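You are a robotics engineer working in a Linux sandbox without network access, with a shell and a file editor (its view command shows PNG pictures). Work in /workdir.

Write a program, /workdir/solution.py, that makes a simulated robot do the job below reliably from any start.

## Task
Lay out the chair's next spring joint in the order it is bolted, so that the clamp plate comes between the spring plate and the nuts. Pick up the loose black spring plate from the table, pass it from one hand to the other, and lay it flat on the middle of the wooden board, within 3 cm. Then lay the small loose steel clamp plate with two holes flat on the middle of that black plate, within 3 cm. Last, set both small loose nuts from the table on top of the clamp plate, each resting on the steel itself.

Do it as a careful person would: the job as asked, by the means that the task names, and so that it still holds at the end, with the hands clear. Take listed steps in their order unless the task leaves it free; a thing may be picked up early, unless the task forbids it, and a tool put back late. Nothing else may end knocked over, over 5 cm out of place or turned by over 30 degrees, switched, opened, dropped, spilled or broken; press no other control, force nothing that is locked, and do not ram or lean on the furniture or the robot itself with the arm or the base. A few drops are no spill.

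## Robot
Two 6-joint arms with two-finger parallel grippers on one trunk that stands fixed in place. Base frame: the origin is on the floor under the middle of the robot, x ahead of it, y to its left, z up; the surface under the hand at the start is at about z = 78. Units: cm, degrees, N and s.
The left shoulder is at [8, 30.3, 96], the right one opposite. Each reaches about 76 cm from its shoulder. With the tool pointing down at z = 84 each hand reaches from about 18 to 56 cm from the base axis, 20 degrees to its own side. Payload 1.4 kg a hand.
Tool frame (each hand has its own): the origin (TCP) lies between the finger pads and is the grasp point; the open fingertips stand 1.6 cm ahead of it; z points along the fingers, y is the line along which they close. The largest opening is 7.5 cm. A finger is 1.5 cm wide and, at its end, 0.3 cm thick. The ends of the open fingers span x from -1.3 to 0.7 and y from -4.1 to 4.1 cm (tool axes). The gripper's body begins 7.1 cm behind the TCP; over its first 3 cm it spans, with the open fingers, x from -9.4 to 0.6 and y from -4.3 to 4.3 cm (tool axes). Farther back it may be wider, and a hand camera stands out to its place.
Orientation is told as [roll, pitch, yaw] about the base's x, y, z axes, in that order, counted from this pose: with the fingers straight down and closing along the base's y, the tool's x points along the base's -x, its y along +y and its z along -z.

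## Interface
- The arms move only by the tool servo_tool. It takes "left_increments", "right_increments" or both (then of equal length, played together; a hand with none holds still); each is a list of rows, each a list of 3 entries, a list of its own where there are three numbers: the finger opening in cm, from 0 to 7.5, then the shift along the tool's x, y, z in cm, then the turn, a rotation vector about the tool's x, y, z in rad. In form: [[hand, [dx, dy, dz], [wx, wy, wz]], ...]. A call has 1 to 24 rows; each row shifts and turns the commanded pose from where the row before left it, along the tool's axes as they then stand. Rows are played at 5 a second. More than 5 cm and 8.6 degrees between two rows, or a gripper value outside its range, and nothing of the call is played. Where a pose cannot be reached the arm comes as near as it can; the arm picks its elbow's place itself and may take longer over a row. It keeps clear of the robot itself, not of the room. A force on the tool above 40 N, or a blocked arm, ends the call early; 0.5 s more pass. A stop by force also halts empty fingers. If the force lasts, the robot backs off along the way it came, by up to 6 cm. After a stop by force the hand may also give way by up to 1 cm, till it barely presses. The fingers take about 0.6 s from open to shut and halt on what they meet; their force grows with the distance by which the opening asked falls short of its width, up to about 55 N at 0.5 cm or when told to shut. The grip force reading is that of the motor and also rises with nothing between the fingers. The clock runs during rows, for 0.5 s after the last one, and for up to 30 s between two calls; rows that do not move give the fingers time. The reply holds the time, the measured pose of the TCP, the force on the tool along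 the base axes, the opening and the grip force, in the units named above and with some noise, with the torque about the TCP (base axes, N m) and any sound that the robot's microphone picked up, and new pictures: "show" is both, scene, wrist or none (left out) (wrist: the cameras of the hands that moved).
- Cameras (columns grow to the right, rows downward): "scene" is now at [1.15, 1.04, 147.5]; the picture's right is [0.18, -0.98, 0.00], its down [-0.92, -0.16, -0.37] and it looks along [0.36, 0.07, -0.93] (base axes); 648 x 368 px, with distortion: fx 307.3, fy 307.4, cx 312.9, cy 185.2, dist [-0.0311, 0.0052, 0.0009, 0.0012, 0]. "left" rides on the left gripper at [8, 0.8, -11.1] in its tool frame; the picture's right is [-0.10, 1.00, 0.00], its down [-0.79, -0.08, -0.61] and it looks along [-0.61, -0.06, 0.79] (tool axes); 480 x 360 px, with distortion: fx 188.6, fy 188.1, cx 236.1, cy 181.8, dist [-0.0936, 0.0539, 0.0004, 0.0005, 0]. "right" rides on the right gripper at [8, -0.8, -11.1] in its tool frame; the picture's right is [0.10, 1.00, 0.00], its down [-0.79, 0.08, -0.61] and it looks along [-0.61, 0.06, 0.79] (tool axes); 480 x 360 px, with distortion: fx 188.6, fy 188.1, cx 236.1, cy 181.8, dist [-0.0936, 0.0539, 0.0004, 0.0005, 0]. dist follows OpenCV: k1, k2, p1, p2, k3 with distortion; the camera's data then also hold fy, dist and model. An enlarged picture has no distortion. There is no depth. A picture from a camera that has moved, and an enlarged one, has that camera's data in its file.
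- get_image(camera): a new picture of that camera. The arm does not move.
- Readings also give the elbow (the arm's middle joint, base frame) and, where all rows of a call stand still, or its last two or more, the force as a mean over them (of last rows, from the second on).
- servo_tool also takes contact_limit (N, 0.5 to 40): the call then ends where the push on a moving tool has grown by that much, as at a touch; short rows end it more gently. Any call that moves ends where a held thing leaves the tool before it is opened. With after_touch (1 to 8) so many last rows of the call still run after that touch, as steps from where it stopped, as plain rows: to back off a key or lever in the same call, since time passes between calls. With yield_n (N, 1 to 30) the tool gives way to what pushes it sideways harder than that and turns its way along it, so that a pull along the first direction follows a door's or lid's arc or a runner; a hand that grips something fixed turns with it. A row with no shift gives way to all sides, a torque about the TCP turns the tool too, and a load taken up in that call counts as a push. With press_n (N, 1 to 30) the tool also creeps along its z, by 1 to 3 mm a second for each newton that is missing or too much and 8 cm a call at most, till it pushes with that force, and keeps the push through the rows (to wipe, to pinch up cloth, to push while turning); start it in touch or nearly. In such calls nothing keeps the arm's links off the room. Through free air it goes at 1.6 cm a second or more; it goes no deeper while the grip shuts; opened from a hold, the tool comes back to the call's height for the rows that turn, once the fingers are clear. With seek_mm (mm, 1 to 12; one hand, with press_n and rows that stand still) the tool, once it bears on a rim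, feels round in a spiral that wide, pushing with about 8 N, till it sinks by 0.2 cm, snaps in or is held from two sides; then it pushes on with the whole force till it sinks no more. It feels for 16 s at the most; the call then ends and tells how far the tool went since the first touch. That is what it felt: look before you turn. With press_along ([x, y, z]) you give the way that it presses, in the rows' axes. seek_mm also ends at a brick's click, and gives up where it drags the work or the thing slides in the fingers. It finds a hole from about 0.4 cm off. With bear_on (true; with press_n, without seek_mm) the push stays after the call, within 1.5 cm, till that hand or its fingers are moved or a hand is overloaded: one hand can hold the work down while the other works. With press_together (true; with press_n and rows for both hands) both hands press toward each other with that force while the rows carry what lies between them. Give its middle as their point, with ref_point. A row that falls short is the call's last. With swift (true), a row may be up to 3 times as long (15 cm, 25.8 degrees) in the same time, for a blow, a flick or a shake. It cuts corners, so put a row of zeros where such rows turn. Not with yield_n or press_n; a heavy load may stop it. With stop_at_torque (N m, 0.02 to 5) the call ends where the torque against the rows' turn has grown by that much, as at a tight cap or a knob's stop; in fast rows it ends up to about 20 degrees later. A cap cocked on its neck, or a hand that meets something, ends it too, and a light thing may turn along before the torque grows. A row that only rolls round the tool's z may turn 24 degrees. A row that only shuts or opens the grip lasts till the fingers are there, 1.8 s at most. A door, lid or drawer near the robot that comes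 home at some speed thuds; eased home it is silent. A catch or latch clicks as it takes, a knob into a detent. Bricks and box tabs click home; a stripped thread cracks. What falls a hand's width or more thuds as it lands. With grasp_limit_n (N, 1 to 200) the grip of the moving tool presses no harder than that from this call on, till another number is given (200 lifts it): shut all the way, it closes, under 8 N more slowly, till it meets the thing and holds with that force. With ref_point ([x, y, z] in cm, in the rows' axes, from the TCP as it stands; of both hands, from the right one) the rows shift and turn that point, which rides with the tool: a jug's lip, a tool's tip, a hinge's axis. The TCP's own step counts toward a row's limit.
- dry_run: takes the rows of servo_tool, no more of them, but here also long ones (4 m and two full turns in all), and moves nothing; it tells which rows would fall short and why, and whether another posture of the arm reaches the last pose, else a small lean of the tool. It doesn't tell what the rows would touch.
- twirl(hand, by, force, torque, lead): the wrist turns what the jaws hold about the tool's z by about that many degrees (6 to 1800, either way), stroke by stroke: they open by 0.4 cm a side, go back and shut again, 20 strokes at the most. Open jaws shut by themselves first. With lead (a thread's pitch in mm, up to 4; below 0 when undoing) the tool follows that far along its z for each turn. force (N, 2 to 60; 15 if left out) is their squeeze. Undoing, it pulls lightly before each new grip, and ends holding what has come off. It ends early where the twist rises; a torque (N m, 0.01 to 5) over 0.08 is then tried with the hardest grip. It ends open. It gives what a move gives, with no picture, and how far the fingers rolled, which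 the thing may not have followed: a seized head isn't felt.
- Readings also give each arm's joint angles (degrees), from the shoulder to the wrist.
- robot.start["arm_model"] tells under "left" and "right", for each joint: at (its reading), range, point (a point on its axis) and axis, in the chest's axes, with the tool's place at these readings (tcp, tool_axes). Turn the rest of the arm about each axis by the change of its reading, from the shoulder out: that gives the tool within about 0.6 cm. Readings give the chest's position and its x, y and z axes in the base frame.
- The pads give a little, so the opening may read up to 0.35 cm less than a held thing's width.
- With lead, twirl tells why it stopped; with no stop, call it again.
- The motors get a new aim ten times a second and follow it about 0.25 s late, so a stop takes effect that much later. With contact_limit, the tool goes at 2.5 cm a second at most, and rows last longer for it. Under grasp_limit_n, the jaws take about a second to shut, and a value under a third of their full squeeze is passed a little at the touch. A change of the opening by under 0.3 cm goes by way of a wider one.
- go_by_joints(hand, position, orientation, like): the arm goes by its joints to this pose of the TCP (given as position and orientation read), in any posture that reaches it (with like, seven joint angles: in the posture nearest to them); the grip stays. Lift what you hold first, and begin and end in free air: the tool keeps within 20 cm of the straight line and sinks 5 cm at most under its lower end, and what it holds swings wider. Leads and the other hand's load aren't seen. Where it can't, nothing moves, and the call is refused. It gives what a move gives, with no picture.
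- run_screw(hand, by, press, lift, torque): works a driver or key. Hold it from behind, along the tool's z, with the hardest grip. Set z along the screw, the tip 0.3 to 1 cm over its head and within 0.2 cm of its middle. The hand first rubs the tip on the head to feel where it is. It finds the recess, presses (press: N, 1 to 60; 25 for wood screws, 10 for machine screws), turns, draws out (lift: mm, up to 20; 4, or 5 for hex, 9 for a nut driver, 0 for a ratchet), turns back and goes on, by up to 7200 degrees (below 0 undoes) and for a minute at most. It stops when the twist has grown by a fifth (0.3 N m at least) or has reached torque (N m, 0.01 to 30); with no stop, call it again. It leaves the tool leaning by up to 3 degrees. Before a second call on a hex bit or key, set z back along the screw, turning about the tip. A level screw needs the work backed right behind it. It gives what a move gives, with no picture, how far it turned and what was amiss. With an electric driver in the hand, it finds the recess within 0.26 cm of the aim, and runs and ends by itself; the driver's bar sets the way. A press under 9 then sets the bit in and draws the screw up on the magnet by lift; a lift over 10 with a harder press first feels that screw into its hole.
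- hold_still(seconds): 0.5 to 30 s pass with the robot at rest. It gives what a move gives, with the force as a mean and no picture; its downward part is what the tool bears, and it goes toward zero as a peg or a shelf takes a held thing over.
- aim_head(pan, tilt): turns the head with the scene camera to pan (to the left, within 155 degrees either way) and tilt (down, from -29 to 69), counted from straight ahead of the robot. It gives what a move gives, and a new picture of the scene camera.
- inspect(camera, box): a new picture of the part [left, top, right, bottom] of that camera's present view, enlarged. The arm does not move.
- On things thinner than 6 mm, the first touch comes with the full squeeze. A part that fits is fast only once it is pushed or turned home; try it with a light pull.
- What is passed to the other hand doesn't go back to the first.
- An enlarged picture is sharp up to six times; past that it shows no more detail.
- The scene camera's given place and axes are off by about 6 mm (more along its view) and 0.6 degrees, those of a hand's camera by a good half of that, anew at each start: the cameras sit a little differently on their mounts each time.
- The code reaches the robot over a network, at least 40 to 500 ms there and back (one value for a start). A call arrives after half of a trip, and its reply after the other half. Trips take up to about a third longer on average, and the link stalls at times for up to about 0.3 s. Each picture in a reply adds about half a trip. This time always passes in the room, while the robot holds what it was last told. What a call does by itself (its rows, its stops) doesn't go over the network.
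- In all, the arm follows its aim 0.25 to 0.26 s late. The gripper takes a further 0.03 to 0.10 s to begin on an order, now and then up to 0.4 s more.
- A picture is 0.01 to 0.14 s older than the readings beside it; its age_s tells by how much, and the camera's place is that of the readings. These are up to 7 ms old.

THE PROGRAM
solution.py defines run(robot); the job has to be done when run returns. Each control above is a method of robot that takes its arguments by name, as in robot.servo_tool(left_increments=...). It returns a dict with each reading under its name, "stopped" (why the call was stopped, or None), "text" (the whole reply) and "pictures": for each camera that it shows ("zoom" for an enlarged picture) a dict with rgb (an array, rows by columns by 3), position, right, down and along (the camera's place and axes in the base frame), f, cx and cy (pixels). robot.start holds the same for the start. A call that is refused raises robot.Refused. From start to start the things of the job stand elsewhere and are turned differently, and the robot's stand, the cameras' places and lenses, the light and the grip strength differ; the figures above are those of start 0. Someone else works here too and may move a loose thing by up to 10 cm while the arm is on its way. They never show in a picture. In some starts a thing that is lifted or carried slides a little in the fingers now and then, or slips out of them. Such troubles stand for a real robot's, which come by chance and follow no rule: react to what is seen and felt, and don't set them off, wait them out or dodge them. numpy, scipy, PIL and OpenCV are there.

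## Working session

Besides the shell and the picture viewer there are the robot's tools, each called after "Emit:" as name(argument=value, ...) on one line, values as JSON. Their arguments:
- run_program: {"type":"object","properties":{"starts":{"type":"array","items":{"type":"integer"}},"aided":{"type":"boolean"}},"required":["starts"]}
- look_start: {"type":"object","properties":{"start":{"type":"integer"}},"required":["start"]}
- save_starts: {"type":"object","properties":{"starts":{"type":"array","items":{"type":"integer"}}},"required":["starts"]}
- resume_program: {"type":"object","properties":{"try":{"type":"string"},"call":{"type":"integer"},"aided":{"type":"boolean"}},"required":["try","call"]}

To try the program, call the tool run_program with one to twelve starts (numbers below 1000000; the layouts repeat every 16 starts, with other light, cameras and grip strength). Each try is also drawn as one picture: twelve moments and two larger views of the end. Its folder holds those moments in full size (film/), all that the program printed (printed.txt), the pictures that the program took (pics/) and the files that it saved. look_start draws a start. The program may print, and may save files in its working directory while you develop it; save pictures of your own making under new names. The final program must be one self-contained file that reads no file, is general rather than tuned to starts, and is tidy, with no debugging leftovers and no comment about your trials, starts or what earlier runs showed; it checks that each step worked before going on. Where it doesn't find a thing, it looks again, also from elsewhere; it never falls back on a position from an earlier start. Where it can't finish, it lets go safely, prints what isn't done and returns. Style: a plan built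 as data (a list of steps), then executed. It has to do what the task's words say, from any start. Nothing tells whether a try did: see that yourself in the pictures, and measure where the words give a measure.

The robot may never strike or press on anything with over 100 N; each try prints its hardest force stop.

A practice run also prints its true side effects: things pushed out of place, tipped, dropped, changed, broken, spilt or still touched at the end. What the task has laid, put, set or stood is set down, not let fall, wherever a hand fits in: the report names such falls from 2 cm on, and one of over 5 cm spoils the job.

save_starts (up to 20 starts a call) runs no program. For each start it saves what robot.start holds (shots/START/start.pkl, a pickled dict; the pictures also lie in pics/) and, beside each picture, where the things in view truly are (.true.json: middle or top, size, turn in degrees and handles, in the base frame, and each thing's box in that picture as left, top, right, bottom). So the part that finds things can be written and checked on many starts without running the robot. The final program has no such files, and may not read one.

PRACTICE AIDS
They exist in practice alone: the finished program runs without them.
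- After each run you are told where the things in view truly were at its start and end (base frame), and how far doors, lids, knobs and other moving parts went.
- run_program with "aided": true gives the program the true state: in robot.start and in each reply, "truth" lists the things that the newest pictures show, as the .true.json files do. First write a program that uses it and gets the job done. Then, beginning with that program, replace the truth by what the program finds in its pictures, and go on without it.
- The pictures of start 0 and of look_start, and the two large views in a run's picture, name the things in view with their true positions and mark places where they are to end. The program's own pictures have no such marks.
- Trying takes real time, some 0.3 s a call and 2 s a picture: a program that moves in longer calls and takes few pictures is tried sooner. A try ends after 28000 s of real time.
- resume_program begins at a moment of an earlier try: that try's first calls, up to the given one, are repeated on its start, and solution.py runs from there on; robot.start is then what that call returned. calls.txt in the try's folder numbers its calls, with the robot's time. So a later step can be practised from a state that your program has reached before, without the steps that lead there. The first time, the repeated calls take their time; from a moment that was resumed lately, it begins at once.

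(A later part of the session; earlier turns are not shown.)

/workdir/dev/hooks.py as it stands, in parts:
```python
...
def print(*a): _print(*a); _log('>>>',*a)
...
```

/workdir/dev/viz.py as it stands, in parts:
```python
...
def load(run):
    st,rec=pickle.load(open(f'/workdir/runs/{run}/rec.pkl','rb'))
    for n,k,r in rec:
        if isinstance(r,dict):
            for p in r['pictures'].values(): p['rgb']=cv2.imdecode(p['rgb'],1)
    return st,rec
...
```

```bash
cd /workdir && sed -n 1,520p dev/main.py
```

```text
"""Lay out a chair's spring joint: board, spring plate, clamp plate, two nuts.

The scene camera maps the table and finds the parts.  The arms' readings are too
coarse for parts this small, so each hand finds its own pose by matching the
grain of the table, as its camera sees it, against that map.

Lengths are in cm, angles in degrees, and poses are 4 x 4 matrices in the base frame.
"""
import re
from contextlib import suppress
from dataclasses import dataclass, replace
from functools import cached_property, partial
from itertools import dropwhile, product

import cv2
import numpy as np
from scipy import ndimage
from scipy.optimize import least_squares, linprog
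from scipy.spatial.transform import Rotation


@dataclass(frozen=True)
class Kind:
    """A kind of thing.  Its own x runs along its length; it is gripped across its width."""
    name: str
    length: float
    width: float
    height: float


BOARD = Kind("board", 20.0, 12.0, 1.8)
SPRING = Kind("spring plate", 12.3, 5.9, 0.6)
CLAMP = Kind("clamp plate", 5.8, 2.4, 0.4)
NUT = Kind("nut", 1.27, 1.1, 0.56)
CLAMP_HOLES, CLAMP_BORE, NUT_BORE = (-1.8, 1.8), 0.38, 0.29      # places along the length, and radii


@dataclass(frozen=True)
class Step:
    """Done once `count` things of kind `part` lie on `onto`, `within` cm of its middle."""
    title: str
    part: Kind
    onto: Kind
    within: float
    count: int = 1
    pass_over: bool = False


PLAN = [
    Step("pass the spring plate over and lay it on the board", SPRING, BOARD, 2.0, pass_over=True),
    Step("lay the clamp plate on the spring plate", CLAMP, SPRING, 2.0),
    Step("set the first nut on the clamp plate", NUT, CLAMP, 2.6),
    Step("set the second nut on the clamp plate", NUT, CLAMP, 2.6, count=2),
]
ATTEMPTS = 7                 # for each step
LEEWAY = 0.8                 # what a plate may shift once it is built on; the task allows 3 cm in all

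TABLE_Z = 78.0
CARRY_Z = TABLE_Z + 4.6      # fingertips just clear of the finished stack
UP = np.array([0.0, 0.0, 1.0])
SIDE = {"left": 1, "right": -1}
NUT_SPACING = 2.2
RELEASE = 1.2                # how far the fingers open to let a part go
HANDS_APART = 2.2            # between the grippers' bodies while both hold the spring plate


class Setback(Exception):
    """A move or a check failed; the step begins again with a fresh look."""


class Moved(Setback):
    """A thing is no longer where it was last seen."""


# ---------------------------------------------------------------- geometry

def pose_of(axes, position):
    pose = np.eye(4)
    pose[:3, :3], pose[:3, 3] = axes, position
    return pose


def frame(position=(0, 0, 0), yaw=0.0, lean=0.0):
    """A pose heading along `yaw`; a hand with `lean` points its fingers that far forward."""
    return pose_of(Rotation.from_euler("yz", [-lean, yaw], degrees=True).as_matrix(), position)


def shifted(pose, by):
    return pose_of(pose[:3, :3], pose[:3, 3] + by)


def at_height(pose, z):
    return shifted(pose, UP * (z - pose[2, 3]))


def apply(pose, points):
    return np.asarray(points, float) @ pose[:3, :3].T + pose[:3, 3]


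def unit(vector):
    return vector / np.linalg.norm(vector)


def turn_matrix(vector):
    return Rotation.from_rotvec(vector).as_matrix()


def turn_vector(matrix):
    return Rotation.from_matrix(matrix).as_rotvec()


def yaw_of(pose):
    return np.degrees(np.arctan2(pose[1, 0], pose[0, 0]))


def wrap(angle, period=360):
    return (angle + period / 2) % period - period / 2


def heading(yaw):
    return np.array([np.cos(np.radians(yaw)), np.sin(np.radians(yaw)), 0.0])


@dataclass(eq=False)
class Thing:
    kind: Kind
    pose: np.ndarray

    @property
    def middle(self):
        return self.pose[:3, 3]

    @property
    def foot(self):
        return self.middle - UP * self.kind.height / 2

    @property
    def top(self):
        return self.middle + UP * self.kind.height / 2

    def gap(self, points):
        """How far points lie outside its edge as seen from above; negative inside."""
        local = apply(frame(yaw=-yaw_of(self.pose)), np.asarray(points) - self.middle)
        return np.max(np.abs(local[..., :2]) - [self.kind.length / 2, self.kind.width / 2], axis=-1)


def corners(kind):
    """The corners in the thing's own frame, those of the top face first."""
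    if kind is NUT:
        chamfer = [heading(angle) * kind.width * 0.48 + UP * kind.height / 2 for angle in range(0, 360, 30)]
        return np.array(chamfer + [heading(angle) * kind.length / 2 + UP * z * kind.height
                                   for z in (0.35, -0.35) for angle in range(0, 360, 60)])
    signs = [[x, y, z] for z in (1, -1) for x, y in ((1, 1), (-1, 1), (-1, -1), (1, -1))]
    return np.multiply(signs, [kind.length, kind.width, kind.height]) / 2


def surface_z(things, points, margin=0.0):
    """The height of the uppermost of these things, or else of the table, under each point."""
    return np.max([np.where(thing.gap(points) < margin, thing.top[2], TABLE_Z) for thing in things]
                  + [np.full(np.shape(points)[:-1], TABLE_Z)], axis=0)


def settle(thing, eye, supports, margin):
    """A plate that looks like this one from `eye` and rests on the supports, aslant if it is half over an edge."""
    kind = thing.kind
    rays = apply(thing.pose, [[x, 0, kind.height / 2] for x in (-1, 1)]) - eye
    spread = np.linspace(-1, 1, 25)
    footprint = list(product(spread * (kind.length / 2 + margin), spread * (kind.width / 2 + margin), [0]))
    for _ in range(5):
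        points = apply(thing.pose, footprint)
        over_supports = (thing.middle - points) * [1, 1, 0] - UP, -surface_z(supports, points)
        slope_x, slope_y, lowest = linprog(UP, *over_supports, bounds=(None, None)).x
        normal = unit(UP - [slope_x, slope_y, 0])
        depth = (np.r_[thing.middle[:2], lowest] - eye) @ normal + kind.height
        ends = eye + rays * depth / (rays @ normal)[:, None]
        along = unit(ends[1] - ends[0])
        axes = np.column_stack([along, np.cross(normal, along), normal])
        thing = Thing(kind, pose_of(axes, ends.mean(axis=0) - normal * kind.height / 2))
    return thing


def ways_to_rest(thing, eye, supports):
    """Both ways in which a plate close to an edge may rest: beside it, or just on it."""
    return [settle(thing, eye, supports, margin) for margin in (-0.2, 0.4)]


# ---------------------------------------------------------------- pictures

@dataclass(frozen=True)
class Grid:
    """A raster on a level plane: columns run along x and rows along y."""
    x: float
    y: float
    columns: int
    rows: int
    cell: float = 0.1

    def point(self, column, row, z):
        return np.array([self.x + column * self.cell, self.y + row * self.cell, z])


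TABLE_GRID = Grid(0.0, -80.0, 900, 1600)


class View:
    """An enlarged, and thus undistorted, picture with the pose of its camera."""

    def __init__(self, picture):
        self.rgb = np.asarray(picture["rgb"], np.float32)
        self.lens = np.array([[picture["f"], 0, picture["cx"]], [0, picture["f"], picture["cy"]], [0, 0, 1]])
        axes = np.column_stack([picture["right"], picture["down"], picture["along"]])
        self.pose = pose_of(Rotation.from_matrix(axes).as_matrix(), picture["position"])

    def project(self, points):
        seen = apply(np.linalg.inv(self.pose), points) @ self.lens.T
        return seen[..., :2] / np.maximum(seen[..., 2:], 0.5)

    def shows(self, pixels, margin=3):
        return np.all((pixels > margin) & (pixels < np.array(self.rgb.shape[1::-1]) - 1 - margin), axis=-1)

    def pixels_per_cm(self, points):
        return self.lens[0, 0] / np.linalg.norm(points - self.eye, axis=-1)

    @property
    def eye(self):
        return self.pose[:3, 3]

    @cached_property
    def directions(self):
        return edge_directions(self.rgb)

    def grid(self, z, cell):
        """A raster over what the picture shows of the level plane at height z."""
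        rows, columns, _ = self.rgb.shape
        rays = [[u, v, 1] for u in (0, columns) for v in (0, rows)] @ np.linalg.inv(self.lens).T @ self.pose[:3, :3].T
        points = (self.eye + rays * (z - self.eye[2]) / rays[:, 2:])[:, :2]
        return Grid(*points.min(axis=0), *np.int64(np.ptp(points, axis=0) / cell), cell)

    def from_above(self, grid, z):
        """The picture redrawn on the level plane at height z; black where it shows nothing."""
        plane = np.column_stack([[grid.cell, 0, 0], [0, grid.cell, 0], grid.point(0, 0, z) - self.eye])
        warp = self.lens @ self.pose[:3, :3].T @ plane
        image = cv2.warpPerspective(self.rgb, warp, (grid.columns, grid.rows),
                                    flags=cv2.INTER_LINEAR | cv2.WARP_INVERSE_MAP)
        rows, columns = np.ogrid[:grid.rows, :grid.columns]
        image[warp[2, 0] * columns + warp[2, 1] * rows + warp[2, 2] <= 0] = 0
        return image


OVERHEAD = View({"rgb": [], "f": 2000, "cx": 0, "cy": 0, "position": 100 * UP,
                 "right": [1, 0, 0], "down": [0, -1, 0], "along": -UP})


def blur(image, sigma):
    return cv2.GaussianBlur(image, (0, 0), sigma)


def sample(image, pixels):
    return ndimage.map_coordinates(image, [pixels[..., 1], pixels[..., 0]], order=1, mode="nearest")


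def peak_offset(before, at, after):
    return 0.5 * (after - before) / np.maximum(2 * at - before - after, 1e-9)


def warmth(rgb):
    """High for wood, middling for the table's cover and about zero for steel, in light or shade."""
    return (rgb[..., 0] - rgb[..., 2]) / (rgb.sum(axis=-1) + 10)


def contrast(rgb, kind):
    """An image in which the orange board, or else the black plate, stands out by roughly one."""
    return warmth(rgb) / 0.1 if kind is BOARD else -rgb[..., 0] / 70


def outline(view, shape, pose, per_edge=16):
    """Points along the outline of a convex shape (own frame), and their outward normals (picture)."""
    pixels = view.project(apply(pose, shape))
    depths = np.maximum(apply(np.linalg.inv(view.pose) @ pose, shape)[:, 2], 0.5)
    hull = cv2.convexHull(pixels.astype(np.float32), returnPoints=False).ravel()
    points, normals = [], []
    for a, b in zip(hull, np.roll(hull, -1)):
        along = pixels[b] - pixels[a]
        length = np.linalg.norm(along)
        count = int(np.clip(length / 3, 1, per_edge))
        weights = np.linspace([1, 0], [0, 1], count + 2)[1:-1] / depths[[a, b]]
        points.extend(weights @ shape[[a, b]] / weights.sum(axis=1, keepdims=True))
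        normals.extend([np.array([along[1], -along[0]]) / max(length, 1e-6)] * count)
    return np.array(points), np.array(normals)


# ---------------------------------------------------------------- finding the board and the spring plate

def nearest_edges(image, pixels, normals, reach):
    """For each pixel, how far along its normal the image falls most steeply, and if that is an edge."""
    steps = np.arange(-reach - 2, reach + 3)
    profile = sample(image, pixels[:, None] + steps[:, None] * normals[:, None])
    fall = profile[:, :-2] - profile[:, 2:]
    best = 1 + np.argmax(fall[:, 1:-1], axis=1)
    before, at, after = (fall[np.arange(len(best)), best + k] for k in (-1, 0, 1))
    is_edge = (at > 0.12) & (at >= np.maximum(before, after))
    return steps[best + 1] + np.clip(peak_offset(before, at, after), -1, 1), is_edge


LYING = (3, 3, 1e-3, 1e-3, 1e-3, 20)          # how far a fit may shift along and turn about x, y, z
LEVEL = (3, 3, 3, 1e-3, 1e-3, 20)
IN_THE_AIR = (3, 3, 3, 15, 15, 10)


def fit_outline(view, thing, reach, freedom):
    """Fit a thing to its outline in the picture: (share of the outline that shows, fitted thing).

    The share counts as nothing unless both an end and a side show.
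    """
    image = blur(contrast(view.rgb, thing.kind), 0.8)
    shape, start, change = corners(thing.kind), thing.pose, np.zeros(6)
    scale = view.pixels_per_cm(apply(start, shape)).max()

    def changed(x):
        x = x * freedom
        return pose_of(turn_matrix(np.radians(x[3:])) @ start[:3, :3], start[:3, 3] + x[:3])

    for share in (1, 0.6, 0.3, 0.15, 0):
        points, normals = outline(view, shape, changed(change))
        pixels = view.project(apply(changed(change), points))
        offsets, found = nearest_edges(image, pixels, normals, max(2, int(max(share * reach, 0.15) * scale)))
        found &= view.shows(pixels)
        seen = pixels + offsets[:, None] * normals

        def misfit(x):
            return np.r_[np.sum((view.project(apply(changed(x), points)) - seen) * normals, axis=1) * found, x]

        change = least_squares(misfit, change, loss="cauchy", f_scale=max(0.7, max(share * reach, 0.15) * scale / 3)).x
    found &= np.abs(misfit(change)[:-6]) < max(1.5, 0.12 * scale)
    across = (points[:, :2] / shape[0, :2]).round(3)
    edges = [[(across[:, k] == sign) & (np.abs(across[:, 1 - k]) < 1) for sign in (1, -1)] for k in (0, 1)]
    pinned = all(max(found[edge].mean() for edge in opposite) > 0.5 for opposite in edges)
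    return found.mean() * pinned, Thing(thing.kind, changed(change))


def best_fit(view, guesses, reach, freedom=LYING):
    """The guess that fits the picture best, after fitting, or None if the picture shows none of them."""
    support, thing = max((fit_outline(view, guess, reach, freedom) for guess in guesses), key=lambda fit: fit[0])
    return thing if support > 0.35 else None


def find_box(views, kind, foot_z, supports=()):
    """The board or plate that lies at about this height, told by its colour, size and shape, or None."""
    grid, z, candidates = TABLE_GRID, foot_z + kind.height / 2, []
    area = kind.length * kind.width / grid.cell ** 2
    load = 0.55 * kind.width if kind is BOARD or foot_z > TABLE_Z else 0      # how wide a part may lie across it
    for view in views:
        rgb = view.from_above(grid, z)
        seen = ndimage.binary_erosion(rgb.any(axis=2), iterations=2)
        image = blur(contrast(rgb, kind), 1.0)
        levels = np.linspace(*np.percentile(image[seen], [0.1, 99.9]), 26)
        image[~seen] = levels[0]
        steel = ndimage.binary_dilation(warmth(rgb) < 0.06, iterations=3)
        image[steel] = cv2.morphologyEx(image, cv2.MORPH_CLOSE, np.ones([int(load / grid.cell) | 1] * 2))[steel]
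        for level in levels[1:-1]:
            mask = cv2.morphologyEx(np.uint8(image > level), cv2.MORPH_OPEN, np.ones((5, 5)))
            for contour in cv2.findContours(mask, cv2.RETR_LIST, cv2.CHAIN_APPROX_SIMPLE)[0]:
                filled = -cv2.contourArea(contour, oriented=True)
                if not 0.5 * area < filled < 1.6 * area:
                    continue
                hull = cv2.contourArea(cv2.convexHull(contour))
                centre, (a, b), angle = cv2.minAreaRect(contour)
                middle, yaw = grid.point(*centre, z), angle + (90 if b > a else 0)
                sight = apply(frame(yaw=-yaw), view.eye - middle)
                expected = np.array([kind.length, kind.width]) + kind.height * np.abs(sight[:2]) / sight[2]
                size = (np.array([max(a, b), min(a, b)]) + 1) * grid.cell
                flaw = np.abs(size / expected - 1).sum() + (1 - hull / (a * b)) + 0.3 * (1 - filled / hull)
                if flaw < 0.3:
                    candidates.append((flaw, view, Thing(kind, frame(middle, yaw))))
    for _, view, thing in sorted(candidates, key=lambda candidate: candidate[0])[:6]:
        thing = best_fit(view, ways_to_rest(thing, view.eye, supports), 0.4)
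        if thing:
            return thing
    return None


# ---------------------------------------------------------------- finding the clamp plate and the nuts
# Bare steel takes the colour of whatever it mirrors, so these are told by their edges alone.

CLEAR_MATCH, FAIR_MATCH, PARTIAL_MATCH = 0.6, 0.47, 0.35


def edge_directions(rgb):
    """Each pixel's edge normal as a complex number at twice its angle, near unit size on clear edges."""
    smooth = blur(np.log(rgb + 25), 0.7)
    gx, gy = (cv2.Sobel(smooth, cv2.CV_32F, *order, scale=1 / 8) for order in ((1, 0), (0, 1)))
    slope = gx + 1j * gy
    return np.sum(slope ** 2, axis=2) / (np.sum(np.abs(slope) ** 2, axis=2) + 3 * 0.025 ** 2)


def markings(view, thing, with_sides=True):
    """The edges by which a part is known, in groups of (points in its own frame, normals in the picture)."""
    kind = thing.kind

    def trace(*shapes):
        return tuple(map(np.concatenate, zip(*(outline(view, shape, thing.pose) for shape in shapes))))

    def circle(x, radius):
        return np.array([heading(angle) * radius + [x, 0, kind.height / 2] for angle in range(0, 360, 20)])

    if kind is NUT:
        return trace(corners(kind) if with_sides else circle(0, kind.width / 2)), trace(circle(0, NUT_BORE))
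    points, normals = trace(corners(kind)[:4], *(circle(x, CLAMP_BORE)[::2] for x in CLAMP_HOLES))
    lengthwise = np.isclose(np.abs(points[:, 1]), kind.width / 2)
    quarter = np.where(lengthwise, points[:, 1] > 0, 2 + (points[:, 0] > 0))
    return [(points[quarter == k], normals[quarter == k]) for k in range(4)]


def joint(agreements):
    """One score for several groups of edges; it is high only if all of them show."""
    return np.prod(np.maximum(agreements, 0.05), axis=0) ** (1 / len(agreements))


def match_edges(view, thing, reach, turn):
    """The best match for a part within this reach and turn of a guess: (score up to one, part)."""
    steps = np.linspace(-reach, reach, 25)
    shifts = np.array(list(product(steps, steps, [0])))
    parts = [Thing(thing.kind, thing.pose @ frame(yaw=yaw)) for yaw in np.linspace(-turn, turn, 13)]

    def agreement(part, points, normals):
        pixels = view.project(shifts[:, None] + apply(part.pose, points))
        return np.mean((sample(view.directions, pixels) * (normals @ [1, -1j]) ** 2).real * view.shows(pixels), axis=1)

    scores = np.array([[agreement(part, *group) for group in markings(view, part)] for part in parts])
    smooth = ndimage.gaussian_filter(scores.mean(axis=1).reshape(len(parts), len(steps), -1), 0.6)
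    turned, moved = divmod(np.argmax(smooth), len(shifts))
    return joint(scores[turned, :, moved]), Thing(thing.kind, shifted(parts[turned].pose, shifts[moved]))


def likely_places(view, kind, foot_z, count=12):
    """Where the picture's edges run most like those of this kind's top face: [(score, part)]."""
    cell, yaws = (0.1, [0]) if kind is NUT else (0.2, range(0, 180, 6))
    grid = view.grid(foot_z + kind.height, cell)
    directions = edge_directions(view.from_above(grid, foot_z + kind.height))
    half = int(0.6 * kind.length / cell)

    def agreement(yaw, points, normals):
        columns, rows, _ = np.rint(apply(frame(yaw=yaw), points) / cell + half).astype(int).T
        kernel = np.zeros((2 * half + 1, 2 * half + 1), complex)
        np.add.at(kernel, (rows, columns), (normals @ [1, -1j]) ** 2 / len(points))
        return sum(cv2.filter2D(part(directions), -1, part(kernel)) for part in (np.real, np.imag))

    patterns = {yaw: markings(OVERHEAD, Thing(kind, frame(yaw=yaw)), with_sides=False) for yaw in yaws}
    scores = np.array([joint([agreement(yaw, *group) for group in patterns[yaw]]) for yaw in yaws])
    best = scores.max(axis=0)
    rows, columns = np.nonzero((best == ndimage.maximum_filter(best, 11)) & (best > 0.2))
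    return [(value, Thing(kind, frame(grid.point(column, row, foot_z + kind.height / 2),
                                      yaws[np.argmax(scores[:, row, column])])))
            for value, column, row in sorted(zip(best[rows, columns], columns, rows), reverse=True)[:count]]


# ---------------------------------------------------------------- finding a hand

def usual_warmth(rgb):
    """The colour of the table's cover, given a picture that shows little else."""
    return np.median(warmth(rgb)[rgb.mean(axis=2) >= np.median(rgb)])


def grain(rgb, usual):
    """The fine texture of the table's cover in a top view, and where the bare cover shows."""
    light = rgb.mean(axis=2)
    bare = np.float32(ndimage.binary_erosion((np.abs(warmth(rgb) - usual) < 0.085) & (light > 35), iterations=2))

    def mean(image, sigma):
        return blur(image * bare, sigma) / (blur(bare, sigma) + 1e-4)

    light = np.log(light + 5)
    detail = mean(light, 1.2) - mean(light, 4)
    return detail / np.sqrt(mean(detail ** 2, 4) + 1e-6) * bare, bare


class TableMap:
    """The table's grain as the scene camera sees it."""
    PATCH = 16
    STAGES = (40, 0.25, 10), (10, 0.12, 14), (4, 0.12, 18)      # search radius, tolerance, matches needed

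    def __init__(self, views):
        usual = np.median([usual_warmth(view.rgb) for view in views])
        textures, masks = zip(*(grain(view.from_above(TABLE_GRID, TABLE_Z), usual) for view in views))
        self.texture = sum(textures) / np.maximum(sum(masks), 1)
        self.bare = sum(masks) > 0

    def fill_in(self, newer):
        """Add the parts of the table that only the newer map shows."""
        self.texture = np.where(self.bare, self.texture, newer.texture)

    def bare_spot(self, near, radius):
        """The place closest to `near` with only bare table for that radius around it."""
        room = ndimage.distance_transform_edt(self.bare) * TABLE_GRID.cell
        rows, columns = np.nonzero(room[::5, ::5] >= min(radius, 0.8 * room.max()))
        spots = TABLE_GRID.point(5 * columns, 5 * rows, np.full(len(rows), TABLE_Z)).T
        return spots[np.argmin(np.linalg.norm(spots - near, axis=1))]

    def matches(self, view, usual, reach):
        """Pixels of the view, and the places on the table whose grain they show."""
        size, half, cell = 400, self.PATCH, TABLE_GRID.cell
        centre = (view.pose[:2, 3] + 12 * view.pose[:2, 2] - [TABLE_GRID.x, TABLE_GRID.y]) / cell
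        left, top = np.int64(centre) - size // 2
        grid = Grid(*TABLE_GRID.point(left, top, 0)[:2], size, size)
        texture, bare = grain(view.from_above(grid, TABLE_Z), usual)
        pixels, places = [], []
        for row in range(half, size - half, half):
            for column in range(half, size - half, half):
                patch = np.s_[row - half:row + half + 1, column - half:column + half + 1]
                point = grid.point(column, row, TABLE_Z)
                sight = view.eye - point
                y, x, span = top + row - half - reach, left + column - half - reach, 2 * (half + reach) + 1
                around = self.texture[y:y + span, x:x + span]
                if bare[patch].mean() < 0.75 or sight[2] < 0.2 * np.linalg.norm(sight) or around.shape != (span, span):
                    continue
                score = cv2.matchTemplate(around, texture[patch], cv2.TM_CCORR) / texture[patch].size
                _, best, _, (u, v) = cv2.minMaxLoc(score)
                if best > 0.3 and 0 < u < 2 * reach and 0 < v < 2 * reach:
                    found = u + peak_offset(*score[v, u - 1:u + 2]), v + peak_offset(*score[v - 1:v + 2, u])
                    pixels.append(view.project(point))
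```

```bash
cd /workdir && sed -n 520,850p dev/main.py
```

```text
                    pixels.append(view.project(point))
                    places.append(grid.point(column + found[0] - reach, row + found[1] - reach, TABLE_Z))
        return np.array(pixels), np.array(places)

    def register(self, view, usual):
        """Correct the pose of a hand camera's view; tells whether that worked."""
        guess = view.pose
        for nudge in (0, 0.7, -0.7, 1.4, -1.4):
            view.pose = shifted(guess, UP * nudge)
            if all(self.refine(view, usual, guess, *stage) for stage in self.STAGES):
                return True
        view.pose = guess
        return False

    def refine(self, view, usual, guess, reach, tolerance, needed):
        pixels, places = self.matches(view, usual, reach)
        if len(pixels) < needed:
            return False
        agree = cv2.findHomography(pixels, places[:, :2], cv2.RANSAC, tolerance, maxIters=5000)[1].ravel() > 0
        if agree.sum() < needed:
            return False

        def misfit(x):
            view.pose = pose_of(turn_matrix(x[3:] * 0.05) @ guess[:3, :3], guess[:3, 3] + x[:3])
            return np.r_[(view.project(places[agree]) - pixels[agree]).ravel(), x]

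        return np.median(np.abs(misfit(least_squares(misfit, np.zeros(6), loss="soft_l1").x))) < 4 * tolerance


def find_fingertips(view, expected):
    """Given where the two fingertips should be, the point midway between them in the camera's own frame, or None."""
    light = blur(view.rgb[..., 0], 0.8)
    rows, columns = np.indices(light.shape)
    sights = []
    for (u, v), scale in zip(view.project(expected), view.pixels_per_cm(expected)):
        window = (np.abs(columns - u) < 1.1 * scale) & (np.abs(rows - v - 0.4 * scale) < 1.5 * scale)
        level = np.mean(np.percentile(light[window], [3, 70]))
        labels, count = ndimage.label(ndimage.binary_opening(light < level) & window)
        if not count:
            return None
        v, u = np.nonzero(labels == np.bincount(labels[labels > 0]).argmax())
        if np.ptp(u[v < v.min() + 0.3 * scale]) > 0.75 * scale:      # something dark lies behind the finger
            return None
        sights.append(np.linalg.solve(view.lens, [u[v <= v.min() + 0.09 * scale].mean(), v.min() - 0.5, 1]))
    return np.mean(sights, axis=0) * np.linalg.norm(expected[0] - expected[1]) / np.linalg.norm(sights[0] - sights[1])


# ---------------------------------------------------------------- moving a hand

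TOOL_FROM_TIPS = pose_of(np.diag([-1, 1, -1]), [0.55, 0, 1.55])
TIPS_FROM_TOOL = np.linalg.inv(TOOL_FROM_TIPS)
FREE, CARRY, CAREFUL, TOUCH = (3.0, 7.0), (1.5, 4.0), (0.6, 2.0), (0.25, 1.0)      # cm and degrees a row
FIX_RANGE = 8.0      # how far a hand may go on what its camera last told about its pose


class Hand:
    """One arm.  Its poses are those of the fingertips' lowest corner, midway between the fingers."""
    BULGE = (9.95, 0, 8.65)      # the corner of the gripper's body that stands out ahead of the fingers
    WRIST = (5.0, 0, 22.5)
    FINGER = (1.2, 0), (0.6, 0), (0, 0), (0, 0.8), (0, 1.6), (0, 2.4)      # its end and lower edge, as (x, z)

    def __init__(self, robot, name):
        self.robot, self.name, self.side = robot, name, SIDE[name]
        chest = pose_of(np.transpose(robot.start["chest axes"]), robot.start["chest position"])
        self.shoulder = apply(chest, robot.start["arm_model"][name]["point"][0])
        self.twist, self.offset = np.eye(3), np.zeros(3)      # the true pose less the read one
        self.last_fix = np.zeros(3)                           # where these were learnt; they hold nearby
        self.lag = np.zeros(3)                                # what load and joint friction hold back
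        self.opening = 7.5
        self.note(robot.start)
        self.aim = self.read
        self.mount = np.linalg.inv(self.read) @ View(robot.start["pictures"][name]).pose
        self.table_warmth, self.calibrated = None, False

    def note(self, reply):
        axes = Rotation.from_euler("xyz", reply[self.name + "_orientation"], degrees=True).as_matrix()
        self.read = pose_of(axes @ TOOL_FROM_TIPS[:3, :3], reply[self.name + "_position"]) @ TIPS_FROM_TOOL
        self.width = reply[self.name + "_gripper_width"]

    @property
    def pose(self):
        return pose_of(self.twist @ self.read[:3, :3], self.read[:3, 3] + self.offset)

    @property
    def position(self):
        return self.pose[:3, 3]

    def wrist_motor(self, pose):
        """Where the wrist's motor, the part of the arm that stands out farthest, is at this pose."""
        wrist = apply(pose, self.WRIST)
        return wrist + 8 * unit(np.cross(np.cross(UP, wrist - self.shoulder), pose[:3, 2]))

    def holds(self, kind):
        return self.opening < kind.width and -0.5 < self.width - kind.width < 0.3

    def as_read(self, pose):
        return pose_of(self.twist.T @ pose[:3, :3], pose[:3, 3] - self.offset)

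    def rows(self, aims):
        """The servo rows that lead from the present aim through these."""
        tools = [aim @ TOOL_FROM_TIPS for aim in [self.aim] + aims]
        steps = [np.linalg.inv(a) @ b for a, b in zip(tools, tools[1:])]
        return [[self.opening, step[:3, 3].tolist(), turn_vector(step[:3, :3]).tolist()] for step in steps]

    def reaches(self, pose):
        """Whether the arm can come down on this pose, with some room to spare."""
        way = [at_height(pose, CARRY_Z)] + [shifted(pose, heading(angle) - UP * 0.6) for angle in (0, 90, 180, 270)]
        rows = self.rows([self.as_read(place) for place in way])
        return "fall short" not in self.robot.dry_run(**{self.name + "_increments": rows})["text"]

    def play(self, rows):
        for first in range(0, len(rows), 24):
            reply = self.robot.servo_tool(**{self.name + "_increments": rows[first:first + 24]})
            self.note(reply)
            short = max(map(float, re.findall(r"short by ([\d.]+) cm", reply["text"])), default=0)
            if reply["stopped"] or short > 0.3:
                self.aim, self.lag = self.read, np.zeros(3)
                raise Setback(f"the {self.name} arm stopped: {reply['stopped'] or 'out of reach'}")

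    def go(self, target, pace):
        """Move the fingertips straight to a pose.  Slow moves make up for the last one's lag."""
        start, end = self.aim, shifted(self.as_read(target), self.lag * (pace in (CAREFUL, TOUCH)))
        way, turn = end[:3, 3] - start[:3, 3], turn_vector(start[:3, :3].T @ end[:3, :3])
        count = 1 + int(max(np.linalg.norm(way) / pace[0], np.degrees(np.linalg.norm(turn)) / pace[1]))
        rows = self.rows([pose_of(start[:3, :3] @ turn_matrix(t * turn), start[:3, 3] + t * way)
                          for t in np.r_[np.linspace(0, 1, count + 1)[1:], 1]])
        self.aim = end
        self.play(rows)
        if pace is FREE and np.linalg.norm(end[:3, 3] - self.read[:3, 3]) > 0.9:
            self.aim = self.read      # more than friction explains: a stop has shifted the arm's own aim
        self.lag = np.clip(self.aim[:3, 3] - self.read[:3, 3], -1.2, 1.2)

    def set_opening(self, opening, stages=1):
        openings = np.linspace(self.width, opening, stages + 1)[1:].clip(0, 7.5).tolist() + [opening]
        self.opening = opening
        self.play([[value, [0, 0, 0], [0, 0, 0]] for value in openings])

    def picture(self, box):
        view = View(self.robot.inspect(camera=self.name, box=box)["pictures"]["zoom"])
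        view.pose = self.pose @ self.mount
        return view

    def look(self, table):
        """Take a picture, and a wider one if need be, and learn from it where the hand truly is."""
        for box in ([70, 0, 410, 255], [0, 0, 480, 255]):
            view = self.picture(box)
            if table.register(view, self.table_warmth):
                true = view.pose @ np.linalg.inv(self.mount)
                self.twist, self.offset = true[:3, :3] @ self.read[:3, :3].T, true[:3, 3] - self.read[:3, 3]
                self.last_fix = self.position
                break
        if np.linalg.norm(self.position - self.last_fix) > FIX_RANGE:
            raise Setback(f"the {self.name} camera doesn't recognise the table")
        return view

    def look_closely(self):
        return self.picture([160, 70, 320, 190])

    def calibrate(self):
        """With the open fingers over bare table, learn the table's colour and how the camera sits on its mount."""
        view = self.picture([150, 75, 330, 210])
        self.table_warmth = usual_warmth(view.rgb)
        tips = find_fingertips(view, apply(self.pose, [[0, side * (self.width / 2 + 0.185), 0] for side in (1, -1)]))
        if tips is not None and np.linalg.norm(apply(self.mount, tips)) < 1.8:
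            self.mount = shifted(self.mount, -apply(self.mount, tips))
            self.calibrated = True


# ---------------------------------------------------------------- looking over the table

@dataclass(frozen=True)
class Vantage:
    """Where the head looks, where the left hand waits (the right mirrors it), and what is searched."""
    pan: float
    tilt: float
    park: tuple
    x_span: tuple
    y_spans: tuple

    def covers(self, point):
        return self.x_span[0] < point[0] < self.x_span[1] and np.min(self.y_spans) < point[1] < np.max(self.y_spans)


VANTAGES = [
    Vantage(0, 60, (24, 47, 94), (24, 66), ((-8, 46), (-30, 24), (-58, -4))),
    Vantage(6, 54, (18, 54, 96), (20, 76), ((12, 62), (-14, 36), (-40, 10), (-66, -16))),
    Vantage(-6, 66, (20, 40, 102), (20, 58), ((10, 50), (-14, 26), (-38, 2), (-62, -22))),
]
CLOSE_VIEWS = 8


class Scene:
    """What the scene camera shows: the table's map, the loose parts and the stack so far."""

    def __init__(self, robot):
        self.robot, self.vantage, self.camera = robot, None, None
        self.height_error = None
        self.headroom_x = None      # the chair hangs over the table just beyond where the board first lies
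        self.table, self.things, self.nuts, self.close_views = None, {}, [], []

    def enlarge(self, low, high):
        """An enlarged picture of the level area between two corners."""
        area = np.array([[x, y, low[2]] for x in (low[0], high[0]) for y in (low[1], high[1])])
        pixels = np.clip(self.camera.project(area), 0, self.camera.rgb.shape[1::-1])
        box = [int(value) for value in (*pixels.min(axis=0), *pixels.max(axis=0))]
        view = View(self.robot.inspect(camera="scene", box=box)["pictures"]["zoom"])
        view.pose[2, 3] -= self.height_error or 0
        return view

    def close_view(self, point):
        """A close view of this survey that shows the point, taken now if need be; None once they are used up."""
        view = next((view for view in self.close_views if view.shows(view.project(point), 30)), None)
        if not view and len(self.close_views) < CLOSE_VIEWS:
            view = self.enlarge(point - [7, 11, 0], point + [7, 11, 0])
            self.close_views.append(view)
        return view

    def survey(self, vantage, arm_in_view=False):
        if vantage is not self.vantage:
            self.vantage = vantage
            self.camera = View(self.robot.aim_head(pan=vantage.pan, tilt=vantage.tilt)["pictures"]["scene"])
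        near, far = vantage.x_span
        views = [self.enlarge((near, right, TABLE_Z), (far, left, TABLE_Z)) for right, left in vantage.y_spans]
        if self.height_error is None:
            self.gauge_height(views)
        if arm_in_view:
            self.table.fill_in(TableMap(views))
        else:
            self.table = TableMap(views)
        board = find_box(views, BOARD, TABLE_Z)
        self.things, self.close_views = {BOARD: board}, []
        if board:
            self.close_view(board.top)
            self.headroom_x = self.headroom_x or board.middle[0] + 2.5
        self.things[SPRING] = self.find_spring_plate(views)
        self.things[CLAMP] = self.find_clamp_plate(views)
        self.nuts = self.find_nuts(views)

    def gauge_height(self, views):
        """Correct the camera's height over the table by how large the board looks."""
        board = find_box(views, BOARD, TABLE_Z)
        whole = [view for view in views if board and view.shows(view.project(apply(board.pose, corners(BOARD)))).all()]
        heights = [fit.foot[2] for fit in (best_fit(view, [board], 0.3, LEVEL) for view in whole) if fit]
        if heights:
            self.height_error = np.mean(heights) - TABLE_Z
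            for view in views:
                view.pose[2, 3] -= self.height_error

    def flat_things(self):
        """The board and plates that were found, the uppermost first."""
        return sorted(filter(None, self.things.values()), key=lambda thing: -thing.top[2])

    def surface_z(self, point, margin=0.0):
        return surface_z(self.flat_things(), point, margin)

    def find_spring_plate(self, views):
        supports = self.flat_things()
        return (find_box(self.close_views, SPRING, TABLE_Z + BOARD.height, supports)
                or find_box(views, SPRING, TABLE_Z, supports))

    def guesses(self, views, kind):
        """Where a steel part may lie, on the stack or on the table, the likeliest first: [(part, view)]."""
        tops = [thing.top[2] for thing in self.flat_things()]
        levels = [*product(views, [TABLE_Z]), *product(self.close_views[:1], tops)]
        guesses = [(score, part, view) for view, z in levels for score, part in likely_places(view, kind, z)
                   if self.vantage.covers(part.middle) and abs(self.surface_z(part.middle) - z) < 0.05]
        return [guess[1:] for guess in sorted(guesses, key=lambda guess: -guess[0])]

    def find_clamp_plate(self, views):
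        matches = [match_edges(view, resting, 0.3, 6) for guess, view in self.guesses(views, CLAMP)[:5]
                   for resting in ways_to_rest(guess, view.eye, self.flat_things())]
        score, plate = max(matches, key=lambda match: match[0], default=(0, None))
        return plate if score > CLEAR_MATCH else None

    def find_nuts(self, views):
        """Up to two nuts, each confirmed in a close view; where they were last seen is tried early."""
        guesses, scores = [guess for guess, _ in self.guesses(views, NUT)], {}
        for guess in guesses[:5] + self.nuts + guesses[5:]:
            if sum(score > CLEAR_MATCH for score in scores.values()) == 2:
                break
            view = all(nut.gap(guess.middle) > 0.3 for nut in scores) and self.close_view(guess.middle)
            score, nut = match_edges(view, guess, 0.36, 30) if view else (0, None)
            if score > FAIR_MATCH:
                scores[nut] = score
        return sorted(scores, key=scores.get)[-2:]

    def all_of(self, kind):
        return self.nuts if kind is NUT else list(filter(None, [self.things.get(kind)]))

    def laid(self, step):
        """The step's parts that lie where it wants them; a plate that already bears another has some leeway."""
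        base = self.things.get(step.onto)

        def in_place(part):
            built_on = surface_z(self.flat_things() + self.nuts, part.middle, margin=2) > part.top[2] + 0.1
            return (abs(part.foot[2] - base.top[2]) < 0.05 and base.gap(part.middle) < -0.3
                    and np.linalg.norm(part.foot - base.top) < step.within + LEEWAY * built_on)

        return list(filter(in_place, self.all_of(step.part))) if base else []

    def loose(self, step):
        return [thing for thing in self.all_of(step.part) if thing not in self.laid(step)]

    def done(self, step):
        return len(self.laid(step)) >= step.count


# ---------------------------------------------------------------- doing the steps

@dataclass(frozen=True)
class Grasp:
    """A hand turned by `turn` against the part, leaning by `lean`, and `behind` cm short of its middle."""
    hand: Hand
    turn: float
    lean: float
    behind: float

    def at(self, foot, yaw):
        """The fingertips' pose with the part standing on `foot` and heading along `yaw`."""
        return frame(foot - self.behind * heading(yaw + self.turn), yaw + self.turn, self.lean)

    def on(self, thing):
        return thing.pose @ self.at(-UP * thing.kind.height / 2, 0)


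def opening_for(kind):
    return min(kind.width + 1.6, 7.5)


# (lean, behind, cost): by the middle, or so that there is room on the plate for the other hand
PLAIN_GRASPS = [(30, 0.15, 0), (20, 0.25, 0.5), (40, 0.05, 1), (10, 0.4, 1.5), (45, 0, 3)]
```

```bash
cd /workdir && sed -n 850,1145p dev/main.py
```

```text
PLAIN_GRASPS = [(30, 0.15, 0), (20, 0.25, 0.5), (40, 0.05, 1), (10, 0.4, 1.5), (45, 0, 3)]
GIVING_GRASPS = [(40, 2.0, 0), (40, 1.0, 0.5), (40, 0.2, 1), (19, 4.8, 3)]


class Job:
    def __init__(self, robot, plan):
        self.robot, self.plan = robot, plan
        self.hands = [Hand(robot, name) for name in SIDE]
        self.scene = Scene(robot)
        self.taker = None      # the hand that the spring plate has been passed to
        self.misses = []       # poses at which a grasp has failed

    def execute(self):
        """Work on the first step that isn't done, until none is left or one has failed too often."""
        tried = dict.fromkeys(self.plan, 0)
        while (step := self.take_stock()) and tried[step] < ATTEMPTS:
            tried[step] += 1
            print(step.title)
            try:
                self.carry_out(step)
            except (Setback, self.robot.Refused) as setback:
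                print("  setback:", setback)
                self.let_go()

    def to_be_passed(self, step):
        return step.pass_over and not self.taker

    def remaining(self):
        return list(dropwhile(lambda step: self.scene.done(step) and not self.to_be_passed(step), self.plan))

    def parts_for(self, step):
        return self.scene.all_of(step.part) if self.to_be_passed(step) else self.scene.loose(step)

    def take_stock(self):
        """The step to do next, if any.  Looks with the hands out of the way, from elsewhere if a part is missing."""
        for vantage in VANTAGES:
            for hand in self.hands:
                self.park(hand, vantage)
            self.scene.survey(vantage)
            step = next(iter(self.remaining()), None)
            if not step or self.scene.things[step.onto] and self.parts_for(step):
                return step
        return None

    def carry_out(self, step):
        part = min(self.parts_for(step), key=lambda thing: thing.middle[0])
        grasp = self.choose_grasp(part, step)
        self.pick(part, grasp)
        if self.to_be_passed(step):
            grasp = self.pass_over(grasp)
        self.lay(grasp, step)

    # -- getting clear

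    def park(self, hand, vantage=VANTAGES[0]):
        place = frame(np.multiply(vantage.park, [1, hand.side, 1]), lean=10)
        for _ in range(3):
            if np.linalg.norm(hand.position - place[:3, 3]) > 2.5:
                with suppress(Setback):
                    self.rise(hand)
                    hand.go(place, FREE)

    def rise(self, hand):
        if hand.position[2] < CARRY_Z - 0.8:
            hand.go(at_height(hand.pose, CARRY_Z + 0.3), CARRY)

    def let_go(self):
        """Set down whatever is still held, and lift the empty hands clear."""
        laden = [hand for hand in self.hands if any(hand.holds(kind) for kind in (SPRING, CLAMP, NUT))]
        for hand in self.hands:
            if hand in laden[-1:]:      # if both hold the plate, the first only opens
                with suppress(Setback):
                    hand.go(at_height(hand.pose, self.scene.surface_z(hand.position)), CAREFUL)
            with suppress(Setback):
                if hand.opening == 0:
                    hand.set_opening(min(hand.width + RELEASE, 7.5), stages=3)
                self.rise(hand)

    # -- choosing a grasp

    def strain(self, hand, pose):
        """A cost for a far reach, a twisted wrist, a wrist out under the overhanging chair, or a low camera."""
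        outward, camera = pose[:3, 3] - hand.shoulder, (pose @ hand.mount)[:3, 3]
        askew = abs(wrap(yaw_of(pose) - np.degrees(np.arctan2(outward[1], outward[0]))))
        return (np.linalg.norm(outward) / 10 + askew / 60 + max(0, hand.wrist_motor(pose)[0] - self.scene.headroom_x)
                + 4 * max(0, self.scene.surface_z(camera, margin=3) + 3.5 - camera[2]))

    def cramp(self, pose, opening, things):
        """A cost for things that stand in the way of the open fingers at this pose."""
        fingers = apply(pose, [[x, side * (opening / 2 + outer * (0.4 + 0.15 * z)), z]
                               for (x, z), side, outer in product(Hand.FINGER, (1, -1), (0, 1))])
        gaps = [thing.gap(fingers[fingers[:, 2] < thing.top[2] + 0.2]).min(initial=0.5)
                for thing in things if thing.top[2] > pose[2, 3] + 0.1]
        return 10 * (0.5 - min(gaps, default=0.5))

    def choose_grasp(self, part, step):
        """The handiest grasp on the part that is in reach."""
        others = [thing for thing in self.scene.flat_things() + self.scene.nuts if thing is not part]
        hands = [self.taker] if step.pass_over and self.taker else self.hands
        turns = range(0, 360, 60 if part.kind is NUT else 180)
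        styles = GIVING_GRASPS if self.to_be_passed(step) else PLAIN_GRASPS
        costs = {}
        for hand, turn, (lean, behind, cost) in product(hands, turns, styles):
            grasp = Grasp(hand, turn, lean, behind)
            pose = grasp.on(part)
            misses = sum(np.all(np.abs(pose - miss) < [0.1, 0.1, 0.1, 0.6]) for miss in self.misses)
            costs[grasp] = (cost + self.strain(hand, pose) + self.cramp(pose, opening_for(part.kind), others)
                            + 1.2 * misses + 0.5 * min(self.ways_to_lay(grasp, step).values()))
        return self.cheapest(costs, lambda grasp: grasp.on(part), part.kind)

    def ways_to_lay(self, grasp, step):
        """The grasp at each turn against the base, with its cost; in line with the base is neatest."""
        costs = {}
        for turn in range(0, 360, 15):
            way = replace(grasp, turn=turn)
            pose = self.placing(way, step, self.scene.things[step.onto])
            costs[way] = (abs(wrap(turn, 180)) / 35 + self.strain(grasp.hand, pose)
                          + self.cramp(pose, step.part.width + RELEASE, self.scene.nuts))
        return costs

    def cheapest(self, costs, pose_for, kind):
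        for grasp in sorted(costs, key=costs.get)[:20]:
            if grasp.hand.reaches(pose_for(grasp)):
                return grasp
        raise Setback(f"the {kind.name} is out of reach")

    def placing(self, grasp, step, base):
        """The fingertips' pose that sets the part on the base: a plate in the middle, the nuts side by side."""
        along = 0.0
        if step.part is NUT:
            taken = [apply(np.linalg.inv(base.pose), nut.middle)[0] for nut in self.scene.laid(step)]
            if taken:
                along = taken[0] - np.copysign(NUT_SPACING, taken[0])
            else:
                along = -np.copysign(NUT_SPACING / 2, heading(grasp.turn)[0])
        return grasp.at(base.top + along * base.pose[:3, 0], yaw_of(base.pose))

    # -- picking, passing and laying

    def sight(self, hand, thing, may_be_hidden):
        """Locate the hand, and the thing anew through its camera."""
        view = hand.look(self.scene.table)
        if thing.kind in (BOARD, SPRING):
            seen = best_fit(view, [thing], 0.5)
        else:
            view, turn = (hand.look_closely(), 30) if thing.kind is NUT else (view, 6)
            score, seen = match_edges(view, thing, 0.6, turn)
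            seen = seen if score > PARTIAL_MATCH else None
        if not seen and not may_be_hidden:
            raise Moved(f"the {thing.kind.name} is not where it was")
        return seen or thing

    def come_down(self, hand, thing, goal, heights, may_be_hidden=False):
        """Lower the fingertips through these heights over goal(thing), looking and correcting before each."""
        for height in heights[:-1]:
            thing = self.sight(hand, thing, may_be_hidden)
            hand.go(shifted(goal(thing), UP * height), CAREFUL)
        target = goal(self.sight(hand, thing, may_be_hidden))
        for _ in range(3):
            if np.linalg.norm((hand.position - target[:3, 3])[:2]) > 0.25:
                hand.go(at_height(target, max(hand.position[2] - 0.2, target[2, 3] + 0.8)), CAREFUL)
        level = target[2, 3] + heights[-1]
        hand.go(at_height(target, level + 0.5), TOUCH)
        for _ in range(3):
            before = hand.position[2]
            hand.go(at_height(target, level), TOUCH)
            if not level + 0.25 < hand.position[2] < before - 0.05:      # it is there, or it rests on something
                break

    def pick(self, part, grasp):
        hand = grasp.hand
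        self.calibrate(hand)
        self.misses.append(grasp.on(part))
        hand.opening = opening_for(part.kind)
        hand.go(at_height(grasp.on(part), CARRY_Z + 1), FREE)
        self.come_down(hand, part, grasp.on, heights=(2.4, 1.2, -0.15))
        hand.set_opening(0, stages=3)
        if not hand.holds(part.kind):
            raise Setback(f"the fingers closed to {hand.width} cm, not on the {part.kind.name}")
        self.misses.pop()
        self.rise(hand)
        self.check_hold(hand, part.kind)

    def calibrate(self, hand):
        for radius in (9, 12):
            if not hand.calibrated:
                spot = self.scene.table.bare_spot(hand.shoulder + [38, 0, 0], radius)
                hand.opening = 7.5
                hand.go(frame(spot + [-5, 0, 6], lean=15), FREE)
                hand.calibrate()

    def check_hold(self, hand, kind):
        if not hand.holds(kind):
            raise Setback(f"the {kind.name} is no longer in the {hand.name} hand")

    def pass_over(self, grasp):
        """Hold the spring plate low over the board and take it with the other hand; returns that hand's grasp."""
        giver = grasp.hand
        taker = next(hand for hand in self.hands if hand is not giver)
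        x, y, _ = self.scene.things[BOARD].middle
        place = np.array([min(x, self.scene.headroom_x - 7), y, CARRY_Z])
        held_out = grasp.at(place, -90 * giver.side - grasp.turn)
        self.carry(giver, held_out)
        giver.go(held_out, CAREFUL)
        self.calibrate(taker)
        for _ in range(3):
            self.check_hold(giver, SPRING)
            new_grasp = self.reach_for_plate(taker, grasp)
            taker.set_opening(0, stages=3)
            if taker.holds(SPRING):
                break
            taker.set_opening(7.5)
        self.check_hold(taker, SPRING)
        giver.set_opening(7.5, stages=3)
        self.taker = taker
        giver.go(shifted(giver.pose, 2 * UP - 5 * heading(yaw_of(giver.pose))), CAREFUL)
        self.park(giver)
        return new_grasp

    def reach_for_plate(self, taker, grasp):
        """Bring the open fingers round the plate that is held out, as near to the other hand as there is room."""
        giver, underside = grasp.hand, -UP * SPRING.height / 2
        giver.look(self.scene.table)
        holds = [replace(grasp, turn=180, lean=grasp.lean + droop, behind=grasp.behind + slide).at(underside, 0)
                 for droop in (3, 12, 21) for slide in (0, 1.5, -1.5)]
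        guesses = [Thing(SPRING, giver.pose @ np.linalg.inv(hold)) for hold in holds]
        taker.opening = 7.5
        for stand_off, pace in (([-12, 0, 4.5], FREE), ([-8, 0, 3], CARRY)):
            taker.go(frame(guesses[0].middle, yaw_of(guesses[0].pose)) @ frame(stand_off, lean=40), pace)
        for stand_off in ([-1.5, 0, 2.0], [-0.7, 0, 1.2], [0, 0, 0]):
            plate = best_fit(taker.look(self.scene.table), guesses, 0.8, IN_THE_AIR)
            if not plate:
                raise Setback("the spring plate doesn't show where it is held out")
            guesses = [plate]
            room = apply(np.linalg.inv(plate.pose) @ giver.pose, giver.BULGE)[0] - HANDS_APART
            for lean in (40, 44, 48):
                behind = np.clip(apply(frame(lean=lean), taker.BULGE)[0] - room, 0.2, 5.0)
                if behind < 4.5:
                    break
            new_grasp = Grasp(taker, 0, lean, behind)
            target = plate.pose @ new_grasp.at(underside - UP * 0.35 + stand_off, 0)
            taker.go(target, CAREFUL)
        for _ in range(2):
            if np.linalg.norm(taker.position - target[:3, 3]) > 0.25:
                taker.go(target, CAREFUL)
        return new_grasp

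    def carry(self, hand, target):
        """Bring a laden hand over the board, with a look on the way, where more of the table shows."""
        back = hand.position - target[:3, 3]
        if np.linalg.norm(back) > FIX_RANGE:
            hand.go(shifted(target, 6 * unit(back)), CARRY)
            with suppress(Setback):
                hand.look(self.scene.table)
        hand.go(target, CARRY)

    def lay(self, grasp, step):
        hand = grasp.hand
        heights = (1.0, 0.0 if step.onto is BOARD else 0.12)      # opening fingers would drag a light plate they touch
        unmoved = False
        for looks_left in (2, 1, 0):
            base = self.scene.things[step.onto]
            grasp = self.cheapest(self.ways_to_lay(grasp, step), partial(self.placing, step=step, base=base), base.kind)
            self.carry(hand, at_height(self.placing(grasp, step, base), CARRY_Z))
            try:
                self.come_down(hand, base, partial(self.placing, grasp, step), heights, may_be_hidden=unmoved)
                break
            except Moved:
                if not looks_left:
                    raise
                self.look_past(hand, step)
                unmoved = np.linalg.norm(self.scene.things[step.onto].middle - base.middle) < 0.4
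        self.check_hold(hand, step.part)
        hand.set_opening(step.part.width + RELEASE, stages=4)
        self.rise(hand)

    def look_past(self, hand, step):
        """Draw a laden hand aside and find the stack anew."""
        self.rise(hand)
        hand.go(shifted(hand.pose, [0, 28 * hand.side, 0]), CARRY)
        self.scene.survey(self.scene.vantage, arm_in_view=True)
        if not self.scene.things[step.onto] or self.remaining()[:1] != [step]:
            raise Setback(f"the {step.onto.name} is not ready for the {step.part.name}")


def run(robot):
    job = Job(robot, PLAN)
    try:
        job.execute()
    except Exception as error:
        print("can't go on:", repr(error))
        job.let_go()
        for hand in job.hands:
            job.park(hand)
    for step in job.remaining():
        print("not done:", step.title)
```

```bash
cd /workdir && cmp dev/main.py dev/main_v018.py && echo same; cat dev/build.sh; ls dev; ls runs | tail -3; python -m pyflakes dev/main.py 2>&1 | head
```

```text
same
cd /workdir; cat dev/main.py dev/hooks.py > solution.py; python -c "import solution"
base.py
build.sh
ed.py
hooks.py
inject.py
inject_edge.py
kin.py
main.py
main_v008.py
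main_v010.py
main_v011.py
main_v012.py
main_v014.py
main_v017.py
main_v018.py
mont.py
regress.py
replay.py
resurvey.py
sum.sh
tex.py
viz.py
018_start314
018_start316
018_start318
python3.13: No module named pyflakes
```

```bash
cd /workdir && python - <<'E'
import json,glob,os
for s in range(16):
    fs=glob.glob(f'shots/{s}/**/*scene*.true.json',recursive=True)
    if not fs: print(s,'none'); continue
    d=json.load(open(fs[0]))
    th=d if isinstance(d,list) else d.get('things',d)
    out=[]
    for t in (th if isinstance(th,list) else [dict(v,name=k) for k,v in th.items()]):
        n=t.get('name','')
        if any(k in n for k in ('spring','board')):
            out.append((n,[round(x) for x in (t.get('middle') or t.get('top'))]))
    print(s,out)
E
```

```text
Traceback (most recent call last):
  File "<stdin>", line 11, in <module>
TypeError: 'NoneType' object is not iterable
```

```bash
cd /workdir && f=$(ls shots/0/pics/*scene*.true.json | head -1); head -c 1500 $f; echo; python - <<'E'
import ast,re
src=open('dev/main.py').read()
t=ast.parse(src)
names=set()
for n in ast.walk(t):
    if isinstance(n,(ast.FunctionDef,ast.ClassDef)): names.add(n.name)
    elif isinstance(n,ast.alias): names.add((n.asname or n.name).split('.')[0])
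    elif isinstance(n,ast.Name) and isinstance(n.ctx,ast.Store): names.add(n.id)
    elif isinstance(n,ast.Attribute) and isinstance(n.ctx,ast.Store): names.add(n.attr)
print('used once:',[n for n in names if len(re.findall(r'\b'+n+r'\b',src))<2])
E
```

```text
{"time_s": 0.0, "things": [{"name": "new spring plate", "centre": [36.9, -15.1, 78.3], "size": [12.3, 5.9, 0.6], "yaw": 0.0, "tilt": 0, "foot_top_z": [78.0, 78.6], "box": [389, 145, 416, 193]}, {"name": "backing board", "top": [40.0, 9.0, 79.8], "size": [18.0, 10.0], "yaw": -90.0, "box": [267, 115, 349, 170]}, {"name": "loose clamp plate", "centre": [31.3, 21.2, 78.2], "size": [2.4, 5.8, 0.4], "yaw": 0.0, "tilt": 0, "foot_top_z": [78.0, 78.4], "box": [244, 159, 269, 171]}, {"name": "swivel rocker chair", "centre": [75.0, 34.1, 106.3], "size": [61.7, 61.7, 16.8], "yaw": -114.0, "tilt": 49, "foot_top_z": [70.3, 142.2], "box": [215, -12, 319, 45]}, {"name": "combination spanner", "centre": [67.0, -4.2, 78.3], "size": [16.3, 2.5, 0.7], "yaw": -172.0, "tilt": 0, "foot_top_z": [78.0, 78.7]}, {"name": "release button of the drill battery", "centre": [67.0, -7.1, 80.7], "moves": "slides", "axis": [-0.05, -1.0, 0.01], "now": -0.0, "shut_open": [0.0, 0.2]}, {"name": "drill battery", "centre": [66.4, -11.9, 80.8], "size": [9.5, 5.5, 4.2], "yaw": 87.0, "tilt": 90, "foot_top_z": [78.0, 83.6]}]}
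used once: []
```

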